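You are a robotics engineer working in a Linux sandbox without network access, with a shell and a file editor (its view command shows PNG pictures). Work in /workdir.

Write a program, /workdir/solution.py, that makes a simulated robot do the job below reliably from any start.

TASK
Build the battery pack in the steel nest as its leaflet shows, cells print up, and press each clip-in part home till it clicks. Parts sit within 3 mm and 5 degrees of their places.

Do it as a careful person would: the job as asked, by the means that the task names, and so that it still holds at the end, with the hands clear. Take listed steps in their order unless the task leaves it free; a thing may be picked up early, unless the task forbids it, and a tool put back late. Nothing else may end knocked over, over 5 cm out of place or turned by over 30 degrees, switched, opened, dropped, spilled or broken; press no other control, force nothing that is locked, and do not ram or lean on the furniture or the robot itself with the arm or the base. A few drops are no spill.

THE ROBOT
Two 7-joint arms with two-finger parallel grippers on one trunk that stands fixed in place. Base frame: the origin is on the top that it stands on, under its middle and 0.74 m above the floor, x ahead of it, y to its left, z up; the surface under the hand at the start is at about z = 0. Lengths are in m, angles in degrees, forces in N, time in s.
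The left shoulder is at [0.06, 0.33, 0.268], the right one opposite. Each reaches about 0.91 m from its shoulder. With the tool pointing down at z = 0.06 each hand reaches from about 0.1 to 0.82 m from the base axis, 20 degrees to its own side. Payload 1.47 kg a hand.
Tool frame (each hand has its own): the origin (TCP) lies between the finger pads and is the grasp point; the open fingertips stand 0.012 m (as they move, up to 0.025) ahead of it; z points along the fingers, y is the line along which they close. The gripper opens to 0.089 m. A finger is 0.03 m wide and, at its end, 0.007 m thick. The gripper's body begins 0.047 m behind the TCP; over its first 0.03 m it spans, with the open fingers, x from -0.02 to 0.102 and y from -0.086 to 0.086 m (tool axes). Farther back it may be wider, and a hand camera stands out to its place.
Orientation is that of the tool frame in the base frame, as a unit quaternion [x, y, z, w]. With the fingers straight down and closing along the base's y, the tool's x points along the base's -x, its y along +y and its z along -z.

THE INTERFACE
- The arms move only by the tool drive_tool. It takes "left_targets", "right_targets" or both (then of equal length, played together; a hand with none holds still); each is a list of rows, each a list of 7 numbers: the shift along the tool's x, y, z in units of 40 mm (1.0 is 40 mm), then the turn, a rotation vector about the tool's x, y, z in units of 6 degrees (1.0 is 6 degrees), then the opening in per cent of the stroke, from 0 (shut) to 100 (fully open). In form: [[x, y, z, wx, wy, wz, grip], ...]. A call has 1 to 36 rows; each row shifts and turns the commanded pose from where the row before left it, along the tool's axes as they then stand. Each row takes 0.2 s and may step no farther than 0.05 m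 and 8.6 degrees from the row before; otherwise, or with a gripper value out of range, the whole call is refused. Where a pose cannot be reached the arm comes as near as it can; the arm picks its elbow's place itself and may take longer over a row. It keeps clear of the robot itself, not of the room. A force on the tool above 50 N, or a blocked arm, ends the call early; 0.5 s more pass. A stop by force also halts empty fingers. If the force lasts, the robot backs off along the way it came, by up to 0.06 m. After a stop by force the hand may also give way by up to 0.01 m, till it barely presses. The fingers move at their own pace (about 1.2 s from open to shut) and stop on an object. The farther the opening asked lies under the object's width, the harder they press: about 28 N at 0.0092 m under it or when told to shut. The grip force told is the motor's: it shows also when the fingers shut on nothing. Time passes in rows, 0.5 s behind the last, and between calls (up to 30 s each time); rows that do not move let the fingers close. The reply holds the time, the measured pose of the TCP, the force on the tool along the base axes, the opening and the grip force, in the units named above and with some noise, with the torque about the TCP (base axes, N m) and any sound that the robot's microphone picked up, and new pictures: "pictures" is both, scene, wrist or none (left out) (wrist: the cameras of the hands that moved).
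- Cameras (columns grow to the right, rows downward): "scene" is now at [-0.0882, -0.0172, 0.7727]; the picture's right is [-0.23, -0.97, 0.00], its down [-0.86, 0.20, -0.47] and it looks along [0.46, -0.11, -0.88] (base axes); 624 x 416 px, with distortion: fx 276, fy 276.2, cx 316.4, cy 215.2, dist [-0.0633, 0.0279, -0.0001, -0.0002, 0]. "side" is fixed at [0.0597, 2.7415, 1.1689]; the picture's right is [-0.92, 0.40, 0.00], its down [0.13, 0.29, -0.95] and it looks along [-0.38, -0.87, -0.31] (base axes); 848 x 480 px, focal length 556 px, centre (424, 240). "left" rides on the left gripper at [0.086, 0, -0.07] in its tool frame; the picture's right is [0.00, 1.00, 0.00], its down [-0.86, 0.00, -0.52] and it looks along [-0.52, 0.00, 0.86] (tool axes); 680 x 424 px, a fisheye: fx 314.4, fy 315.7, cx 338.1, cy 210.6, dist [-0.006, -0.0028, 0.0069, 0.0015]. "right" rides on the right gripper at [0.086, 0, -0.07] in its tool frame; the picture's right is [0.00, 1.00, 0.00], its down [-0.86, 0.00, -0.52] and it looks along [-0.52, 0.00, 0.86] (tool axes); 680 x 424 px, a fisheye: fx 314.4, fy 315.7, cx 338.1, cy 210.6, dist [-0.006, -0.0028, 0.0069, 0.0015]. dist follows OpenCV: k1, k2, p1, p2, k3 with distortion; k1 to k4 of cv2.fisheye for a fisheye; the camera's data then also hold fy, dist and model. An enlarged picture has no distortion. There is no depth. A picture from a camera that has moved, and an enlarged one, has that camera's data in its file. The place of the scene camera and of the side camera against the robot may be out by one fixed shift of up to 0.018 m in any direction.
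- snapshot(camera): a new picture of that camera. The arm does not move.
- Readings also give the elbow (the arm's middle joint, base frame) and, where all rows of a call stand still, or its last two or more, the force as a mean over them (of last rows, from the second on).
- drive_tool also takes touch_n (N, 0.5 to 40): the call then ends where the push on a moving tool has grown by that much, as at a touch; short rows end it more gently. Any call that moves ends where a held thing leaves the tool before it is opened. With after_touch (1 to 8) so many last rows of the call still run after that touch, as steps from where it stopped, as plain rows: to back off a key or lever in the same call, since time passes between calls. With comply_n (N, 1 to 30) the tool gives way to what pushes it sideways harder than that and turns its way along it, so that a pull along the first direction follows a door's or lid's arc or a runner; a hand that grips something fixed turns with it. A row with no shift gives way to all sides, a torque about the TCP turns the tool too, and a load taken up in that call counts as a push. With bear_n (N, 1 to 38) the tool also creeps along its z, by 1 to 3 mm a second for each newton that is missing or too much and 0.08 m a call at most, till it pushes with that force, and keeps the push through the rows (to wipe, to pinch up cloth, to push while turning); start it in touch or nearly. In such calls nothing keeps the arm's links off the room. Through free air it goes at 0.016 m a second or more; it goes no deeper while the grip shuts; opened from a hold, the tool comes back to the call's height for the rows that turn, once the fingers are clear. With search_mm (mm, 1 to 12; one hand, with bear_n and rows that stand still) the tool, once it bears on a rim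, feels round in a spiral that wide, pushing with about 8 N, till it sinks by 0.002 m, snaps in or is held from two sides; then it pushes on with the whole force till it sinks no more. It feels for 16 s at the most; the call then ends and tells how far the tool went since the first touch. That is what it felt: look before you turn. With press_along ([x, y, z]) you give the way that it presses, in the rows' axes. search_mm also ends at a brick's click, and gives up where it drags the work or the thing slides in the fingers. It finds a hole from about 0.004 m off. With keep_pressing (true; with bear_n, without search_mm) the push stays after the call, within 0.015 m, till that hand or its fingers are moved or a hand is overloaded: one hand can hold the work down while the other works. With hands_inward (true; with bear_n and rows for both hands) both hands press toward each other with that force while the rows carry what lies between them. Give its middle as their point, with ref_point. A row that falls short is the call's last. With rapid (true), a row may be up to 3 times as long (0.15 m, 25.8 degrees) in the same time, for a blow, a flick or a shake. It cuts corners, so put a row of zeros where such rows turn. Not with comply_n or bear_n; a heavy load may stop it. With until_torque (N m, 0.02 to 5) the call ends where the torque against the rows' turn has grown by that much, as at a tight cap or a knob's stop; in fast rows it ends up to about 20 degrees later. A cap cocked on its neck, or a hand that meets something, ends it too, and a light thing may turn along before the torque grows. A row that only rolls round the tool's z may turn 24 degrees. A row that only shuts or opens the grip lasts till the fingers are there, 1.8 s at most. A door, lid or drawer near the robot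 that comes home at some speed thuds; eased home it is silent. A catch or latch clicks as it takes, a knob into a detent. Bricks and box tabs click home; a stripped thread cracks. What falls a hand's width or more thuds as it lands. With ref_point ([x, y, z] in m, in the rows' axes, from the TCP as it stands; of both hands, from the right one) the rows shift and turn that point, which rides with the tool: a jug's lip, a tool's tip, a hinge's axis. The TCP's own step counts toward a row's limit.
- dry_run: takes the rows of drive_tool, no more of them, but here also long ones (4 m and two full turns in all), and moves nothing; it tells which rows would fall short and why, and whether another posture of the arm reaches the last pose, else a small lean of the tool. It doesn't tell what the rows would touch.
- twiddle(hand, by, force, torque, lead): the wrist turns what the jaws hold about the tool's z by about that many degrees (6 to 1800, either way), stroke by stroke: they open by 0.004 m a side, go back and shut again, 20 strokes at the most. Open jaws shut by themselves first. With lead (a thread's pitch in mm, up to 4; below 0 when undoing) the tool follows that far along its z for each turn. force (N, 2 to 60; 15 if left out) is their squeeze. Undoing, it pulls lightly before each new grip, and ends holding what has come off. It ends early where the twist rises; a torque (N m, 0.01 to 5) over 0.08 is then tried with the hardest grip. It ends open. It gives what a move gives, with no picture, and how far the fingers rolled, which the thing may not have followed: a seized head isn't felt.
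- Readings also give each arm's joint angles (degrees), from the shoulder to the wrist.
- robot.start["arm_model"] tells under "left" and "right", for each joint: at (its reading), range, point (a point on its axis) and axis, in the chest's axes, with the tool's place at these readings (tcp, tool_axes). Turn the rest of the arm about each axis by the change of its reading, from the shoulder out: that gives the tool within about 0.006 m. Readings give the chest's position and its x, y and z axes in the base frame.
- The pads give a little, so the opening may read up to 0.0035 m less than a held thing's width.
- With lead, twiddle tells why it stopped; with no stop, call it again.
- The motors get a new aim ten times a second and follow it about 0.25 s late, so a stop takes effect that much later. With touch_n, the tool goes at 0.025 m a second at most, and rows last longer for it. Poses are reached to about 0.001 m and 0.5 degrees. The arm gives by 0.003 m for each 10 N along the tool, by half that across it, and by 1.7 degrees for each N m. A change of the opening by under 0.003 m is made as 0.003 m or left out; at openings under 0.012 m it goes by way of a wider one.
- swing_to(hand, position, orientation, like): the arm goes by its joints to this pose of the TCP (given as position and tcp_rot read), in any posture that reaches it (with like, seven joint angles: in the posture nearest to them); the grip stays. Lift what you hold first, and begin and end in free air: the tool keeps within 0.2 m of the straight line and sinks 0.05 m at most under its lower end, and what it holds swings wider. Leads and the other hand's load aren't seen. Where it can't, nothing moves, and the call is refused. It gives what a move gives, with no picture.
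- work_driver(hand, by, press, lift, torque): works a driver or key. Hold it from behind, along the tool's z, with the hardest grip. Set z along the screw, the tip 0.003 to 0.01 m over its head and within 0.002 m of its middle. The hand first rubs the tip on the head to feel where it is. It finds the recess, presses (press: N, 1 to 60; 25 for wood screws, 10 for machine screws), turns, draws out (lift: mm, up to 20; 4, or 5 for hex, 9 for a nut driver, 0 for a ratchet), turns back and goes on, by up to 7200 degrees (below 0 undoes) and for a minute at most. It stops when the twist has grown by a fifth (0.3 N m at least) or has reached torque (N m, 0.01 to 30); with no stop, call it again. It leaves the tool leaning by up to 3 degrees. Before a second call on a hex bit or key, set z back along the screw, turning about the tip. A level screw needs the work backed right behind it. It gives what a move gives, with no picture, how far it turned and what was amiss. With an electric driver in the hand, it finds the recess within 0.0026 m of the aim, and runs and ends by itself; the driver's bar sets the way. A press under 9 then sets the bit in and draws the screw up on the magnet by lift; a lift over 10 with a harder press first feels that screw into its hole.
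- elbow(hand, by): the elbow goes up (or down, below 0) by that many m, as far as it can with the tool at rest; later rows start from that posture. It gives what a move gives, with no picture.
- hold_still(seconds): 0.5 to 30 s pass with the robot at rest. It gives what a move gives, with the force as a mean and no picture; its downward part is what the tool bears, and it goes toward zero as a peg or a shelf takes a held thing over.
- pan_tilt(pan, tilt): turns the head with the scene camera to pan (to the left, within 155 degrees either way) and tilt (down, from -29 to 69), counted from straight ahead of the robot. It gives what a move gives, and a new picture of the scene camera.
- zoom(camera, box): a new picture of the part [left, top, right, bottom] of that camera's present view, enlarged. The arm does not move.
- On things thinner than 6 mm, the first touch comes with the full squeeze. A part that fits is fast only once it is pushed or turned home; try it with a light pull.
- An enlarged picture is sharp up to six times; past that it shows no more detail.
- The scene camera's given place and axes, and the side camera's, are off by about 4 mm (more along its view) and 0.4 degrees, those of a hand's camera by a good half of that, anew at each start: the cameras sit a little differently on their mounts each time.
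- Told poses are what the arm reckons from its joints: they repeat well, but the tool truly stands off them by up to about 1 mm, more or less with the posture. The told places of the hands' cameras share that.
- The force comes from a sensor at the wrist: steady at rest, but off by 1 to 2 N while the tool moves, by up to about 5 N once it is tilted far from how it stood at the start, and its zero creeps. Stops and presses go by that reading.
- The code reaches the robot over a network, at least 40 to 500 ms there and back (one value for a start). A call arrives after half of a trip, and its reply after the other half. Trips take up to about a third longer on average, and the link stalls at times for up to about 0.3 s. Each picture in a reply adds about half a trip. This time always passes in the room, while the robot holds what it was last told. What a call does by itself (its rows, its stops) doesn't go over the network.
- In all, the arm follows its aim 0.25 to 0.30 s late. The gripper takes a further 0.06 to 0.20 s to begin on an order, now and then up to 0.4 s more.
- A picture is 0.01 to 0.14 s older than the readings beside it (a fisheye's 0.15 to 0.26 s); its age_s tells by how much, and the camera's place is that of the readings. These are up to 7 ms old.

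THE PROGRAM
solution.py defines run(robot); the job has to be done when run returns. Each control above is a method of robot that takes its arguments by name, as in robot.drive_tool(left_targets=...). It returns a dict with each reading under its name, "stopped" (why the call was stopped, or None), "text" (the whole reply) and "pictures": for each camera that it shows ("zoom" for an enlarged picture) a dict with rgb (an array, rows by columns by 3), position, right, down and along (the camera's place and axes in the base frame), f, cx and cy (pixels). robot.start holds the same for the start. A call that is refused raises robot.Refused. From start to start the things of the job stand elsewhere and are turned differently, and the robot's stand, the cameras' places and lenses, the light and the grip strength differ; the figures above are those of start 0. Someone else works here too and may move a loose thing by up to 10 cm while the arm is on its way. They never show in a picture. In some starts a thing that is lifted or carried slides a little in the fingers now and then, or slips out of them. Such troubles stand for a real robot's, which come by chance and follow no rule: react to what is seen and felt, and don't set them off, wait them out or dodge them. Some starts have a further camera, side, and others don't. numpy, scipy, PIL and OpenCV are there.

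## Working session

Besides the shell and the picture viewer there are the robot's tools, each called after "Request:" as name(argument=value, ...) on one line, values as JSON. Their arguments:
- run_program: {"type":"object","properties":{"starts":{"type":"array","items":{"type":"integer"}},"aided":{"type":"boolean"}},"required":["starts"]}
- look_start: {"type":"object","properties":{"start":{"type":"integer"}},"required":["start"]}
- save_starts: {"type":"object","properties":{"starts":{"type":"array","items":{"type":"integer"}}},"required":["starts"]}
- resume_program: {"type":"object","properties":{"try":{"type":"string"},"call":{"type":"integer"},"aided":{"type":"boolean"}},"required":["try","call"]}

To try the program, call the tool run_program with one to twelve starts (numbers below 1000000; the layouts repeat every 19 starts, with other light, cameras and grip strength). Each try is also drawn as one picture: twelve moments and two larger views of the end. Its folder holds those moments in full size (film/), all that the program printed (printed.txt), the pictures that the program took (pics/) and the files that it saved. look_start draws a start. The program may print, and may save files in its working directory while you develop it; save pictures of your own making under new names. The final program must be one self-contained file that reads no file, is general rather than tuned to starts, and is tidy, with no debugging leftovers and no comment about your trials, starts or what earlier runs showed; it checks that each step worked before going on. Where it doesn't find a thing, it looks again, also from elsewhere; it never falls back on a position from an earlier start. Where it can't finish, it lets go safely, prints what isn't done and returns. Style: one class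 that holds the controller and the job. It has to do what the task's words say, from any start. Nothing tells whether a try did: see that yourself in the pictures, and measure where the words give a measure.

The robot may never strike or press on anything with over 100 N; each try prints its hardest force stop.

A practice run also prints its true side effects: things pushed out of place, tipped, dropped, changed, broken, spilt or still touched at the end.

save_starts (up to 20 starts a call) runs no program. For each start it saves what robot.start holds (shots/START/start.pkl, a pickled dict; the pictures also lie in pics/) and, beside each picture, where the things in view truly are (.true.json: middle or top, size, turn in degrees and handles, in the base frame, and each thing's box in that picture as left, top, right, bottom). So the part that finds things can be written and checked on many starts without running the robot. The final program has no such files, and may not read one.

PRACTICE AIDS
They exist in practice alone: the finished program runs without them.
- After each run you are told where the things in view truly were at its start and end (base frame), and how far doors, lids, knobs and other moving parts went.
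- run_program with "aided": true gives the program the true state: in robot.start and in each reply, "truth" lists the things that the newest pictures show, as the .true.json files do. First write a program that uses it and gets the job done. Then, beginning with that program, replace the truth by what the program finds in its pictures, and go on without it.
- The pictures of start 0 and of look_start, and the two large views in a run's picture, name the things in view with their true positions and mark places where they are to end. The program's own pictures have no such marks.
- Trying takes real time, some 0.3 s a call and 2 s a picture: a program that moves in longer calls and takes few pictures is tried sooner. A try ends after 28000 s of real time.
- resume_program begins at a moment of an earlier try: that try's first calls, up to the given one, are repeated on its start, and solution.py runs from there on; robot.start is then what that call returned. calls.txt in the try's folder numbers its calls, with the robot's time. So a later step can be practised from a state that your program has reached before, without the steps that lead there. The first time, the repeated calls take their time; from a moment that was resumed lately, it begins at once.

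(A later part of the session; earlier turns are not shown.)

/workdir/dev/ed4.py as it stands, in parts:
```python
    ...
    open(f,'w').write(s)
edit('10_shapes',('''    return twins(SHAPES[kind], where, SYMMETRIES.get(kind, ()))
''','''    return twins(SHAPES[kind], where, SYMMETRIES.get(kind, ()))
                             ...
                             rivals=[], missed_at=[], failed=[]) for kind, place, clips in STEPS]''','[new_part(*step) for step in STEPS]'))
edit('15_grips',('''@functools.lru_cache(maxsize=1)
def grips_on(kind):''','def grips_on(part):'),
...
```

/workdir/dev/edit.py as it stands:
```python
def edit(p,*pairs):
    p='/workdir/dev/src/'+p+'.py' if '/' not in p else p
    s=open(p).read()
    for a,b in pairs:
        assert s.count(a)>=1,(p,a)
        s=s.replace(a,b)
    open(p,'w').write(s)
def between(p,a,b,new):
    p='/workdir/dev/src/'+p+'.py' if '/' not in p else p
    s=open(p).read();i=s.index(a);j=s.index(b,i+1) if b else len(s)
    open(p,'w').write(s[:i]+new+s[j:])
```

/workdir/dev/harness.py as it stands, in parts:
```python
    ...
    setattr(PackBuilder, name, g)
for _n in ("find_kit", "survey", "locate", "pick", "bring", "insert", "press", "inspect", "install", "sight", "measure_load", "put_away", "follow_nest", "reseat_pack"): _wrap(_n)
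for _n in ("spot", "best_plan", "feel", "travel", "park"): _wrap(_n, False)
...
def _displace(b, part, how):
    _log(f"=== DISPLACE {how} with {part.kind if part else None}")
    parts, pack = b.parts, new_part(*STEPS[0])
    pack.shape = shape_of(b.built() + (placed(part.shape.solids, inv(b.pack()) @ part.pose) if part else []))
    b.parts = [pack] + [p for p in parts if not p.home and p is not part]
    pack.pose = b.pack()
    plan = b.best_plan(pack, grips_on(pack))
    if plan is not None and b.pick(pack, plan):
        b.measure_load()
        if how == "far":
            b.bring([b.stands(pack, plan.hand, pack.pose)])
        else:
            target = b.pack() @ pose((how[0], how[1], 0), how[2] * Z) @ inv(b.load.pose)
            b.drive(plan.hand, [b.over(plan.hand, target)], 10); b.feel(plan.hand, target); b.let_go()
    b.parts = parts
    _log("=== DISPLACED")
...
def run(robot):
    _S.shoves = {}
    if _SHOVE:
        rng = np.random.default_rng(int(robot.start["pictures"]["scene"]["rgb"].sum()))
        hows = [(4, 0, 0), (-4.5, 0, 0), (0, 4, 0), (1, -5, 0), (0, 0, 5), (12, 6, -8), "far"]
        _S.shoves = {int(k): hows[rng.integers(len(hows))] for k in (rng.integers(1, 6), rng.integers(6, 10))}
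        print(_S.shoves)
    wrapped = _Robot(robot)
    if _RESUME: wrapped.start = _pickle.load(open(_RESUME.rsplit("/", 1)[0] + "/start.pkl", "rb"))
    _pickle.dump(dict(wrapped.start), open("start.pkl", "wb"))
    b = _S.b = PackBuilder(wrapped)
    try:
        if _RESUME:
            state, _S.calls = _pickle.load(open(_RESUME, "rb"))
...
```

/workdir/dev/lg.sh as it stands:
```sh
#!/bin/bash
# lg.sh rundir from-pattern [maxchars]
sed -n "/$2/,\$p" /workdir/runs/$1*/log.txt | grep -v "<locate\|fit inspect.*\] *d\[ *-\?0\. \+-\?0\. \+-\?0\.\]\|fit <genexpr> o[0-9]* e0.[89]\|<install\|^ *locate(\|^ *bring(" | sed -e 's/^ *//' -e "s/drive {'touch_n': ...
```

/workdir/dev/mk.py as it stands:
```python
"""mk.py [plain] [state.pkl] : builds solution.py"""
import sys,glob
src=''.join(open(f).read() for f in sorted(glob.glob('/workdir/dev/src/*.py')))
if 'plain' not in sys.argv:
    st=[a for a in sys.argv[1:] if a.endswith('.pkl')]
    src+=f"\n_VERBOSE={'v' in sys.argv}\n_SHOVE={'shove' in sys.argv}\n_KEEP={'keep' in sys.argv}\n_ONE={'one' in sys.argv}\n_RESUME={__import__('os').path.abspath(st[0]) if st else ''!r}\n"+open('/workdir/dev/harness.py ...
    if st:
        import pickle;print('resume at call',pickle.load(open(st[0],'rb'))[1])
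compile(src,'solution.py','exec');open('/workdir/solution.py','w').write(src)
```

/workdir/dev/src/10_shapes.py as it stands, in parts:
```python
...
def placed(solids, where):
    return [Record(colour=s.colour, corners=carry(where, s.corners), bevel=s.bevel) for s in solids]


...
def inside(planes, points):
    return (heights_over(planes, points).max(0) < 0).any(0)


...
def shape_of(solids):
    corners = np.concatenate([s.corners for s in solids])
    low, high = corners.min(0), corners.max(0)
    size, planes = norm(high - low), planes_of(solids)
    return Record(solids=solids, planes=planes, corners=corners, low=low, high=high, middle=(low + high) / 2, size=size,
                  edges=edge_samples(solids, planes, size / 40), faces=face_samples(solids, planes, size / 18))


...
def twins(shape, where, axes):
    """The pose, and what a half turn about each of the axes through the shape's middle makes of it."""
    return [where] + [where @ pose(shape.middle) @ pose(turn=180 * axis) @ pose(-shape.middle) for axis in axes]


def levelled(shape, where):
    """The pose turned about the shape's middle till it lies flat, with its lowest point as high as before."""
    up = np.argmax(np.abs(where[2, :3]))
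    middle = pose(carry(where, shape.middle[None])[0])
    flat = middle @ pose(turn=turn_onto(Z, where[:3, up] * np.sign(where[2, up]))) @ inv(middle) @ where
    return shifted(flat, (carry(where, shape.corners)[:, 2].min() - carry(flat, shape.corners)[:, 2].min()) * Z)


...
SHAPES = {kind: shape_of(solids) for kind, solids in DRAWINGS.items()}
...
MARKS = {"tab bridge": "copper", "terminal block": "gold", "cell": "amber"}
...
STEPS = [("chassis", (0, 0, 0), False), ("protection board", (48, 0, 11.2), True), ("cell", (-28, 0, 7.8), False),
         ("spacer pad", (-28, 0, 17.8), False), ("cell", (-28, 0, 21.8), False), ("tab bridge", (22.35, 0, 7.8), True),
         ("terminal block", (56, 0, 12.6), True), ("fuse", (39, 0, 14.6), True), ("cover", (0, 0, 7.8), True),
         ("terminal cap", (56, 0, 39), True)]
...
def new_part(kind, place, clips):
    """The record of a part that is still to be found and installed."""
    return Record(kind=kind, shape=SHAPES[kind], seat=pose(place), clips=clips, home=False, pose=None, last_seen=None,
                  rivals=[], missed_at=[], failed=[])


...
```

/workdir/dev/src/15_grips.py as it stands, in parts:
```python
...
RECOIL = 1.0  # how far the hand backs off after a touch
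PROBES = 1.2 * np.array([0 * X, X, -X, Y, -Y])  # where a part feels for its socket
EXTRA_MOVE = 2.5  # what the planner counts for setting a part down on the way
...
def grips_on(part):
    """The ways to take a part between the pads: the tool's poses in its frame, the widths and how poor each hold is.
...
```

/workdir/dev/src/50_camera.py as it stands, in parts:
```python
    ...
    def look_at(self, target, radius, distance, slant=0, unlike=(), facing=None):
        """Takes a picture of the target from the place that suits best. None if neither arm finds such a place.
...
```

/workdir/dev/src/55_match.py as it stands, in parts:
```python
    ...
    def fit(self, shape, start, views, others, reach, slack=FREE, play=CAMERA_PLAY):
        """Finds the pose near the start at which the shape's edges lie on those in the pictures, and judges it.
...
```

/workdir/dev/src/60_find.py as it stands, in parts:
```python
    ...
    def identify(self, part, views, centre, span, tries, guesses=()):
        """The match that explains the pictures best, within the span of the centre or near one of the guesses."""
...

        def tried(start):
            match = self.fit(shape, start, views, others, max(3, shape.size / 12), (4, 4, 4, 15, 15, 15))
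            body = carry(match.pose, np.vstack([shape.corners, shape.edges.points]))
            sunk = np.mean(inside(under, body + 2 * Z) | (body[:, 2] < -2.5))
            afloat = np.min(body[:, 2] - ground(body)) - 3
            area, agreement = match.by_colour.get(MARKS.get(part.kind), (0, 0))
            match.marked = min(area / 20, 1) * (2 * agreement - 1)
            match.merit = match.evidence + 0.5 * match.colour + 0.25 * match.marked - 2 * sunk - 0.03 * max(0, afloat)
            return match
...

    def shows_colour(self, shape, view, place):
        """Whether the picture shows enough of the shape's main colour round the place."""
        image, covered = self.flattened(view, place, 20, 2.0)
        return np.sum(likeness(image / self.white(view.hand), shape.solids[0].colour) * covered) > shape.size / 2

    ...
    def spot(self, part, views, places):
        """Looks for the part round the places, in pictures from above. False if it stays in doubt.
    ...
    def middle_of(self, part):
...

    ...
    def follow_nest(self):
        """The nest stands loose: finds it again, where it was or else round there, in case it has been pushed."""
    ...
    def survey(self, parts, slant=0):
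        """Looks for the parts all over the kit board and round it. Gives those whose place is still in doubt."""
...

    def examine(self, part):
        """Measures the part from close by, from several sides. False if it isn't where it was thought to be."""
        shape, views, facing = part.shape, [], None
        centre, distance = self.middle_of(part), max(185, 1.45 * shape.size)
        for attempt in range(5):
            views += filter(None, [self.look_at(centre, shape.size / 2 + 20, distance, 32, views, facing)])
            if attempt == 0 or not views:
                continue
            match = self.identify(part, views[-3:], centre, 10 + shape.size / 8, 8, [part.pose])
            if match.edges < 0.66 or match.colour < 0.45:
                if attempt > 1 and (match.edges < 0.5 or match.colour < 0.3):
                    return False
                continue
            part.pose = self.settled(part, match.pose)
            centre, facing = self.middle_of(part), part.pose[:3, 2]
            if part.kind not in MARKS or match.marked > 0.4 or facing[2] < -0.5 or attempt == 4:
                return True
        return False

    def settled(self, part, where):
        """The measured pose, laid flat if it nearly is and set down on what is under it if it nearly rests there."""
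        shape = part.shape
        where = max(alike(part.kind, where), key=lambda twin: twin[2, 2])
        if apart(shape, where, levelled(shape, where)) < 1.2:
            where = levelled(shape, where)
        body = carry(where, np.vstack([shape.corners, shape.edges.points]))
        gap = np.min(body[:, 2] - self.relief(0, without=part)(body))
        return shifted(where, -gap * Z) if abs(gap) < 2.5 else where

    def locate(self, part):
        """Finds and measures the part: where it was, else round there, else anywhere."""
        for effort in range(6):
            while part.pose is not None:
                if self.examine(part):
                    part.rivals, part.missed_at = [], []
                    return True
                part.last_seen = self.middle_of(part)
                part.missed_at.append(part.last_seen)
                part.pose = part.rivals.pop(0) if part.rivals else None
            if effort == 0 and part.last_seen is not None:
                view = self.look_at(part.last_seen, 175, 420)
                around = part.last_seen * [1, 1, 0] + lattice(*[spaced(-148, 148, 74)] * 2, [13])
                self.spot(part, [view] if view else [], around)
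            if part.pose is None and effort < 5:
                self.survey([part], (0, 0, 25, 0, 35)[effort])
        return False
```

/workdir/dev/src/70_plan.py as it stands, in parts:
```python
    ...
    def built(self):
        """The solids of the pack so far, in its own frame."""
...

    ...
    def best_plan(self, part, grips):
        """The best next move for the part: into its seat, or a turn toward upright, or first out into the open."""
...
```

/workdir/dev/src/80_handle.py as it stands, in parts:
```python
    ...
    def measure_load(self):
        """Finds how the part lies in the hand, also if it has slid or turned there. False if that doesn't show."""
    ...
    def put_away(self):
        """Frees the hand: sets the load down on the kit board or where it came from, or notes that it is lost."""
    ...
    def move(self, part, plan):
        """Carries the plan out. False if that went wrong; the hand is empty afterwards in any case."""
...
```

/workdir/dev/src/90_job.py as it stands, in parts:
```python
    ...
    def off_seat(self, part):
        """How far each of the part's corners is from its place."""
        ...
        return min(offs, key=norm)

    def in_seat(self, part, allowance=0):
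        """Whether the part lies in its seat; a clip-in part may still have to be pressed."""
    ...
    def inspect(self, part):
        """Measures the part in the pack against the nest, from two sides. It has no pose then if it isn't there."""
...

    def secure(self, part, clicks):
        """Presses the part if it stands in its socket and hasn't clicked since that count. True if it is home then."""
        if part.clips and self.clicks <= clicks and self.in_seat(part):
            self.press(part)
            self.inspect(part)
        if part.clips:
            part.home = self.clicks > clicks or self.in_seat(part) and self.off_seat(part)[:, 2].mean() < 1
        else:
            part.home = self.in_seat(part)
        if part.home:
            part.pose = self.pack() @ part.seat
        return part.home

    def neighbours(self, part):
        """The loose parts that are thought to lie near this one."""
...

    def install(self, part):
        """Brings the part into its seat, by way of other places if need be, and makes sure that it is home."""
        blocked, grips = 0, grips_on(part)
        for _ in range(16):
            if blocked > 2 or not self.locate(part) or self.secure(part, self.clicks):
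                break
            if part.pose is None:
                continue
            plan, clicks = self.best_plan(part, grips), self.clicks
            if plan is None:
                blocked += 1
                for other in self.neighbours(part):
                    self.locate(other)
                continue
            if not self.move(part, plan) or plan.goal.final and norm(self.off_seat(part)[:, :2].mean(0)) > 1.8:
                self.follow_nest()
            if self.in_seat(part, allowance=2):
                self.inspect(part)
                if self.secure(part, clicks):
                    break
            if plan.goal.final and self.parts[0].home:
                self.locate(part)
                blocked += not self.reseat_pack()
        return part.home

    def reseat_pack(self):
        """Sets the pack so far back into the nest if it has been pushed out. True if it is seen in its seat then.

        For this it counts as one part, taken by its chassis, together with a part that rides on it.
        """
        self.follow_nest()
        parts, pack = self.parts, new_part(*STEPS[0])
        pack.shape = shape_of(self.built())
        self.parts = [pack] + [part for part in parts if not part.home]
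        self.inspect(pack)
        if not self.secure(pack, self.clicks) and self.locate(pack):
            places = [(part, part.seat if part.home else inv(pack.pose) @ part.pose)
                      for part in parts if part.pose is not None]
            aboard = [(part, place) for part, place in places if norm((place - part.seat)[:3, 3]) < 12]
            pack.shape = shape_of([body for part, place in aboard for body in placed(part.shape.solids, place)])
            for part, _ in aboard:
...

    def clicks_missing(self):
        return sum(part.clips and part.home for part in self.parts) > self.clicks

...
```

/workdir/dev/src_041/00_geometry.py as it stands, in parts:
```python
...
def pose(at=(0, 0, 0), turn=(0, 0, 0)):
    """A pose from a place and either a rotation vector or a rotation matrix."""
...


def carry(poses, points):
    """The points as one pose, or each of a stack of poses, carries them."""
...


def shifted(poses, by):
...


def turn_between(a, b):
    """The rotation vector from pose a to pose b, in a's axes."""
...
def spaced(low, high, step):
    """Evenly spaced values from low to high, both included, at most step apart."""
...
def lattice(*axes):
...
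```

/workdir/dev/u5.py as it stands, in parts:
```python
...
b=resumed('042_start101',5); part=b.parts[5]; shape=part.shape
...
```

```bash
cd /workdir/dev; cat > ed5.py <<'E'
from edit import *
edit('10_shapes',('''    """The record of a part that is still to be found and installed."""
    return Record(kind=kind, shape=SHAPES[kind], seat=pose(place), clips=clips, home=False, pose=None, last_seen=None,
                  rivals=[], missed_at=[], failed=[])''','''    """The record of a part that is still to be found and installed. Its bearing is how it must roughly be turned."""
    return Record(kind=kind, shape=SHAPES[kind], seat=pose(place), clips=clips, home=False, pose=None, bearing=None,
                  last_seen=None, rivals=[], missed_at=[], failed=[])'''))
between('60_find','        def tried(start):','    def shows_colour','''        def tried(start, reach=max(3, shape.size / 12)):
            match = self.fit(shape, start, views, others, reach, (4, 4, 4, 15, 15, 15))
            body = carry(match.pose, np.vstack([shape.corners, shape.edges.points]))
            sunk = np.mean(inside(under, body + 2 * Z) | (body[:, 2] < -2.5))
            afloat = np.min(body[:, 2] - ground(body)) - 3
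            turned = part.bearing is not None and norm(turn_between(part.bearing, match.pose)) > 60
            area, agreement = match.by_colour.get(MARKS.get(part.kind), (0, 0))
            match.marked = min(area / 20, 1) * (2 * agreement - 1)
            match.merit = match.evidence + 0.5 * match.colour + 0.25 * match.marked
            match.merit -= 2 * sunk + 0.03 * max(0, afloat) + 3 * turned
            return match
        best = max(map(tried, [*starts, *guesses]), key=lambda match: match.merit)
        matches = [best, *map(tried, twins(shape, best.pose, (X, Y, Z))[1:])]
        if len(views) > 1:
            flat = twins(shape, levelled(shape, best.pose), (X, Y, Z))
            matches += [tried(shifted(start, offset), 1) for start in flat for offset in PROBES]
        return max(matches, key=lambda match: match.merit)

''')
between('60_find','    def examine(self, part):','    def settled','''    def examine(self, part):
        """Measures the part from close by, from several sides. False if it isn't where it was thought to be."""
        shape, views, facing, found = part.shape, [], None, False
        centre, distance = self.middle_of(part), max(185, 1.45 * shape.size)
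        for attempt in range(5):
            views += filter(None, [self.look_at(centre, shape.size / 2 + 20, distance, 32, views, facing)])
            if attempt == 0 or not views:
                continue
            match = self.identify(part, views[-3:], centre, 10 + shape.size / 8, 8, [part.pose])
            if match.edges >= 0.66 and match.colour >= 0.45:
                part.pose, found = self.settled(part, match.pose), True
                centre, facing = self.middle_of(part), part.pose[:3, 2]
                if part.kind not in MARKS or match.marked > 0.4 or facing[2] < -0.5:
                    break
            elif attempt > 1 and (match.edges < 0.5 or match.colour < 0.3):
                break
        return found

''')
between('60_find','    def locate(self, part):',None,'''    def confirm(self, part):
        """Examines the part at its supposed pose and then at the rival ones. It has no pose then if it is at none."""
        while part.pose is not None:
            if self.examine(part):
                part.rivals, part.missed_at = [], []
                return True
            part.last_seen = self.middle_of(part)
            part.missed_at.append(part.last_seen)
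            part.pose = part.rivals.pop(0) if part.rivals else None
        return False

    def find_nearby(self, part):
        """Finds and measures the part where it was, or else round there."""
        if self.confirm(part):
            return True
        view = None if part.last_seen is None else self.look_at(part.last_seen, 175, 420)
        if view:
            self.spot(part, [view], part.last_seen * [1, 1, 0] + lattice(*[spaced(-148, 148, 74)] * 2, [13]))
        return self.confirm(part)

    def locate(self, part):
        """Finds and measures the part wherever it is, looking all over from several slants if need be."""
        if self.find_nearby(part):
            return True
        for slant in (0, 25, 0, 35):
            self.survey([part], slant)
            if self.confirm(part):
                return True
        return False
''')
between('90_job','    def install(self, part):','    def clicks_missing','''    def install(self, part):
        """Brings the part into its seat, by way of other places if need be, and makes sure that it is home."""
        blocked, grips = 0, grips_on(part)
        for _ in range(16):
            if blocked > 2 or not self.locate(part) or self.secure(part, self.clicks):
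                break
            if part.pose is None:
                continue
            plan, lying, clicks = self.best_plan(part, grips), part.pose, self.clicks
            if plan is None:
                blocked += 1
                for other in self.neighbours(part):
                    self.locate(other)
                continue
            if not self.move(part, plan) or plan.goal.final and norm(self.off_seat(part)[:, :2].mean(0)) > 1.8:
                self.follow_nest()
            if self.in_seat(part, allowance=2):
                self.inspect(part)
                if self.secure(part, clicks):
                    break
            if plan.goal.final and part.pose is not lying and self.built() and self.leaves_pack_in_view(part):
                blocked += not self.reseat_pack()
        return part.home

    def leaves_pack_in_view(self, part):
        """Looks where the part has got to. False if it is the cover and may be lying on the pack."""
        seen = self.find_nearby(part)
        return part.kind != "cover" or seen and not self.in_seat(part, allowance=100)

    def reseat_pack(self):
        """Sets the pack so far back into the nest if it has been pushed out. True if it is seen in its seat then.

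        For this it counts as one part, taken by its chassis, together with a part that rides on it.
        """
        self.follow_nest()
        parts, pack = self.parts, new_part(*STEPS[0])
        pack.shape, pack.bearing = shape_of(self.built()), self.pack()
        self.parts = [pack] + [part for part in parts if not part.home]
        self.inspect(pack)
        if not self.secure(pack, self.clicks) and self.find_nearby(pack):
            places = [(part, part.seat if part.home else inv(pack.pose) @ part.pose)
                      for part in parts if part.pose is not None]
            aboard = [(part, place) for part, place in places if norm((place - part.seat)[:3, 3]) < 12]
            pack.shape = shape_of([body for part, place in aboard for body in placed(part.shape.solids, place)])
            for part, _ in aboard:
                part.pose = None
            self.install(pack)
            for part, place in aboard:
                part.pose = (self.pack() if pack.pose is None else pack.pose) @ place
        self.parts = parts
        return pack.home

''')
edit('15_grips',('PROBES = 1.2 * np.array([0 * X, X, -X, Y, -Y])  # where a part feels for its socket','PROBES = 1.2 * np.array([0 * X, X, -X, Y, -Y])  # a place and the next ones to try round it'))
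edit('/workdir/dev/harness.py',('"follow_nest", "reseat_pack")','"follow_nest", "reseat_pack", "leaves_pack_in_view")'),
('''        b.measure_load()
        if how == "far":''','''        if not b.measure_load():
            b.put_away()
        elif how == "far":'''),
('(rng.integers(1, 6), rng.integers(6, 10))','(rng.integers(1, 7), rng.integers(7, 10))'))
E
python ed5.py; python mk.py plain; awk 'length>120{print FILENAME": "FNR": "length}' src/*; sed -i 's/^    for name,f in.*/    continue\n&/' u5.py; python u5.py
```

```text
[556, 560] good e0.76 ev0.37 identify e0.76 ev0.37 [250.8 -75.6   6.6]r[120.3 -16.2 117.6]
[556, 560, 564] good e0.73 ev0.43 identify e0.73 ev0.43 [250.4 -75.8   6.2]r[119.5 -16.  118.1]
[560, 564, 568] good e0.73 ev0.66 identify e0.73 ev0.66 [250.1 -75.7   6.4]r[119.2 -16.1 118.4]
[564, 568, 573] good e0.76 ev0.71 identify e0.76 ev0.71 [250.  -75.7   6.6]r[119.2 -16.1 118.4]
[733, 738] good e0.74 ev0.30 identify e0.74 ev0.30 [250.8 -76.    6.8]r[119.5 -15.9 118.4]
[738, 742, 746] good e0.77 ev0.75 identify e0.77 ev0.75 [250.9 -75.9   6.4]r[119.8 -16.  118. ]
[746, 750, 754] good e0.74 ev0.66 identify e0.74 ev0.66 [250.2 -75.7   6.1]r[119.2 -15.9 118.3]
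[750, 754, 759] good e0.71 ev0.58 identify e0.71 ev0.58 [249.7 -75.8   6. ]r[119.  -16.  118.3]
```

```bash
cd /workdir/dev; python - <<'E'
import glob,re,numpy as np
n=0
for f in sorted(glob.glob('/workdir/runs/0[34]*_*/log.txt')):
    t=open(f).read(); n+=1
    for m in re.finditer(r'pick\(([a-z ]*)\) @(\d+).*?fit pick \S+ e\S+ c\S+ ev\S+ st\S+ \[([^\]]*)\]r\[([^\]]*)\]',t,re.S):
        p=np.array([float(x) for x in m.group(3).split()])
        if m.group(1)!='chassis' and abs(p[0])<80 and abs(p[1])<30 and p[2]>14 and len(m.group(0))<1500: print(f.split('/')[3],m.group(1),m.group(2),p,m.group(4))
print(n)
E
```

```text
031_start80 fuse 608 [37.8  0.7 35.9] -11.3   1.2 179.2
035_start94 spacer pad 269 [-28.1   5.4  40. ]   0.2 -31.  177.2
035_start94 spacer pad 296 [-26.9   3.5  40.2]  -0.5 -29.5 177.3
035_start94 spacer pad 317 [-25.8   5.2  37.3]  -4.4  -5.7 179.1
035_start94 spacer pad 338 [-27.    4.2  40.2]  0.7  6.7 -2.6
035_start94 spacer pad 374 [-27.6   3.2  34.2]  -0.   -0.  178.4
035_start94 spacer pad 407 [-30.2   5.2  39.6]  10.2  -6.1 176.4
035_start94 spacer pad 441 [-30.7   5.4  42.7]   9.8  -1.3 176.6
035_start94 spacer pad 462 [-27.7   4.8  40. ]  10.1   0.6 177. 
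035_start94 spacer pad 483 [-26.    5.7  39.6]   9.6  -0.1 177.2
035_start94 spacer pad 509 [-28.5   3.8  35.7]   5.   -0.5 177.8
035_start94 spacer pad 605 [-26.8   5.4  40.6]  10.4  -0.7 176.9
035_start94 spacer pad 631 [-27.5   4.4  34.4]  0.   0.  -2.3
035_start94 spacer pad 670 [-29.4   4.9  38. ]   4.   -3.4 177.2
035_start94 spacer pad 692 [-28.8   5.7  40.6]  10.4  -7.5 176.8
035_start98 cover 704 [-0.6  9.5 38.9] -36.   -2.2  -5. 
037_start116 spacer pad 284 [-26.8   6.4  40.9]    1.7   28.1 -173. 
042_start101 cover 3360 [ 0.2 -5.7 27.7] -5.8 -0.   0.1
042_start103 terminal block 790 [55.5  0.6 30.7] -0.   0.   0.7
042_start105 terminal block 919 [55.7  0.3 31. ]    0.     0.4 -179.8
042_start106 cover 1509 [-1.9  4.5 29.9]  5.3  1.6 -0.2
042_start107 terminal cap 1766 [-57.4  -0.1  56. ] -0.   0.   0.3
61
```

```bash
cd /workdir/dev; ./lg.sh 042_start103 "DISPLACED" 300000 | sed -n '/DISPLACE (-4.5/,/^install(fuse/p' | grep -v "^#.*t2.5\|gap[0-9.]* g0 $\|dry:\|ELBOW\|nest" | cut -c1-150 | head -70
```

```text
=== DISPLACE (-4.5, 0, 0) with terminal block
best_plan(chassis) -> right SEAT cost0.1 w53.9 lean0/0 tip[0. 0. 1.8]
pick(chassis) @676 t1547
fit pick o082 e0.77 c0.75 ev2.07 st1 [0.1 0.5 15.8]r[-0. -0.1 -0.] d[0.5 -0.1 0.8]
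#686 drive {} p[270.8 -80.3 45.6] F[-1. -1.4 3.9] gap54.1 g16 
fit <genexpr> o083 e0.73 c0.79 ev1.21 st0 [0.2 0.6 78.2]r[-0. -0. 0.2] d[0. 0.4 0.1]
<measure_load -> True [-0.9 -0. 22.7]r[-0.3 -179.7 0.1]
#691 t3.0 p[270.1 -74. 50.7] F[0.4 -0.3 -1.2] gap54.1 g16 TOUCH 
feel(right) -> 5.39
=== DISPLACED
inspect(terminal block) @693 t1601
fit inspect o084 e0.85 c0.96 ev1.24 st16 [49.6 -0.3 29.7]r[0.3 1.9 0.6]
<inspect -> None [-6.4 -0.3 2.1]r[0.3 1.9 0.6] off6.5,2.4
identify o085 e0.85 c1.00 ev1.24 st0 [49.5 -0. 31.5]r[-3.3 -0.1 -179.5] mk1.0
reseat_pack() @710 t1633
inspect(chassis) @722 t1655
fit inspect o087 e0.65 c0.79 ev1.63 st11 [-4.9 -0. 18.1]r[0.2 2.5 -0.3]
<inspect -> None [-4.9 -0. 3.1]r[0.2 2.5 -0.3] off5.1,6.4
identify o088 e0.81 c0.85 ev2.54 st2 [-6.7 0.3 18.3]r[0. 2.1 -0.2] mk-0.0
install(chassis) @738 t1689
identify o089 e0.80 c0.84 ev2.66 st3 [-6.5 0.8 18.5]r[0. 2.5 -0.1] mk-0.0
best_plan(chassis) -> right SEAT cost0.1 w53.9 lean2/0 tip[0. 0. 1.8]
pick(chassis) @746 t1712
fit pick o090 e0.81 c0.74 ev2.22 st1 [-6.4 0.1 18.8]r[-0.2 2.2 -0.2] d[-0.7 -0.1 0.3]
#756 drive {} p[270.1 -74.7 48.4] F[0.3 -0.7 0.9] gap54.1 g17 
fit <genexpr> o091 e0.72 c0.77 ev1.18 st0 [-6.3 -0.1 83.]r[-0.5 2.1 -0.2] d[0. 0.5 -0.3]
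<measure_load -> True [-0.8 0. 23.3]r[-0.3 -179.7 -0.3]
fit sight o092 e0.68 c0.92 ev0.35 st0 [0.4 0.4 15.9]r[0. -0. 0.2] d[0.4 -0.4 0.9]
fit <genexpr> o093 e0.78 c0.77 ev1.34 st0 [0.4 -0.6 30.6]r[-0.1 0.2 -0.1] d[-0. 0.1 0.]
<measure_load -> True [-0.8 -0. 23.3]r[-0.3 -179.7 -0.3]
#768 t4 p[270.3 -79.8 48.9] F[0.3 -3.1 -0.2] gap54.1 g17 TOUCH 
feel(right) -> 3.68
#771 t4 p[270.4 -80.3 47.1] F[0.4 -0.5 -1.6] gap54.1 g16 TOUCH 
feel(right) -> 1.88
inspect(chassis) @773 t1779
fit inspect o094 e0.79 c0.76 ev2.62 st0 [-0.6 0.4 15.8]r[0.1 0.3 0.]
<inspect -> None [-0.6 0.4 0.8]r[0.1 0.3 0.] off0.7,1.2
<reseat_pack -> True
identify o095 e0.78 c1.00 ev1.27 st1 [54.9 1.2 31.6]r[0.3 0.6 1.] mk1.0
best_plan(terminal block) -> right SEAT cost0.0 w22.0 lean0/0 tip[-0. 0. 19.6]
pick(terminal block) @790 t1815
fit pick o096 e0.88 c1.00 ev1.37 st2 [55.5 0.6 30.7]r[-0. 0. 0.7] d[-0.4 -0.4 -1.5]
#800 drive {} p[270.3 -135. 81.7] F[0.4 -0.5 0.9] gap22.1 g17 
<measure_load -> True [-0.4 0.4 45.]r[-0.5 179.7 -1.7]
fit sight o098 e0.82 c0.80 ev2.08 st1 [-0.2 0.8 16.2]r[-0.1 0.1 0.] d[0.8 0.2 1.2]
<measure_load -> True [-0.5 0.4 45.1]r[-0.5 179.7 -1.8]
#812 t4 p[271.1 -135.3 81.6] F[0.3 -0.7 1.5] gap22.1 g17 TOUCH 
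feel(right) -> 1.69
inspect(terminal block) @814 t1866
fit inspect o100 e0.86 c0.96 ev1.29 st0 [55.4 0.3 29.2]r[0.2 -0. 0.2]
<inspect -> None [-0.6 0.3 1.6]r[0.2 -0. 0.2] off0.7,1.7
press(terminal block) @823 t1878
#827 t3.0 p[270.1 -135.5 94.9] F[0.3 -1. 0.8] gap0.0 g15 TOUCH 
feel(right) -> 4.82
#828 drive {} p[270.4 -135.5 94.8] F[0.1 -0.7 4.7] gap0.0 g22 
#829 drive {} p[271. -135.1 94.7] F[-0.5 -1.9 9.3] gap0.0 g22 
#830 drive {} p[271. -134.9 94.6] F[-0.6 -3.2 13.9] gap0.0 g22 
#831 drive {} p[270.9 -135.1 94.5] F[-0.5 -2.6 17.3] gap0.0 g22 
#832 drive {} p[270.9 -135.3 94.4] F[-0.9 -2.7 21.3] gap0.0 g21 
#833 drive {} p[270.8 -135.1 94.2] F[-0.3 -3.4 25.2] gap0.0 g22 
#834 drive {} p[270.5 -135.6 93.3] F[-0.5 -4.9 28.] gap0.0 g22 ['heard: snap']
inspect(terminal block) @836 t1921
fit inspect o101 e0.85 c0.95 ev1.21 st3 [55.5 0.2 28.]r[-0.4 0.3 -0.]
<inspect -> None [-0.5 0.2 0.4]r[-0.4 0.3 -0.] off0.5,0.5
install(fuse) @845 t1935
```

```bash
cd /workdir/dev; cat > ed6.py <<'E'
from edit import *
edit('90_job',('''            if blocked > 2 or not self.locate(part) or self.secure(part, self.clicks):
                break
''','''            if blocked > 2 or not self.locate(part):
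                break
            self.look_closer(part)
            if self.secure(part, self.clicks):
                break
'''),
('''    def secure(self, part, clicks):''','''    def look_closer(self, part):
        """Inspects a part that was found just off its seat, before it is taken out again for nothing."""
        found = part.pose
        if self.in_seat(part, allowance=2) and not self.in_seat(part):
            self.inspect(part)
            part.pose = part.pose if self.in_seat(part) else found

    def secure(self, part, clicks):'''))
E
python ed6.py; python mk.py shove; awk 'length>120{print FILENAME": "FNR": "length}' src/*
```

```text
(no output)
```

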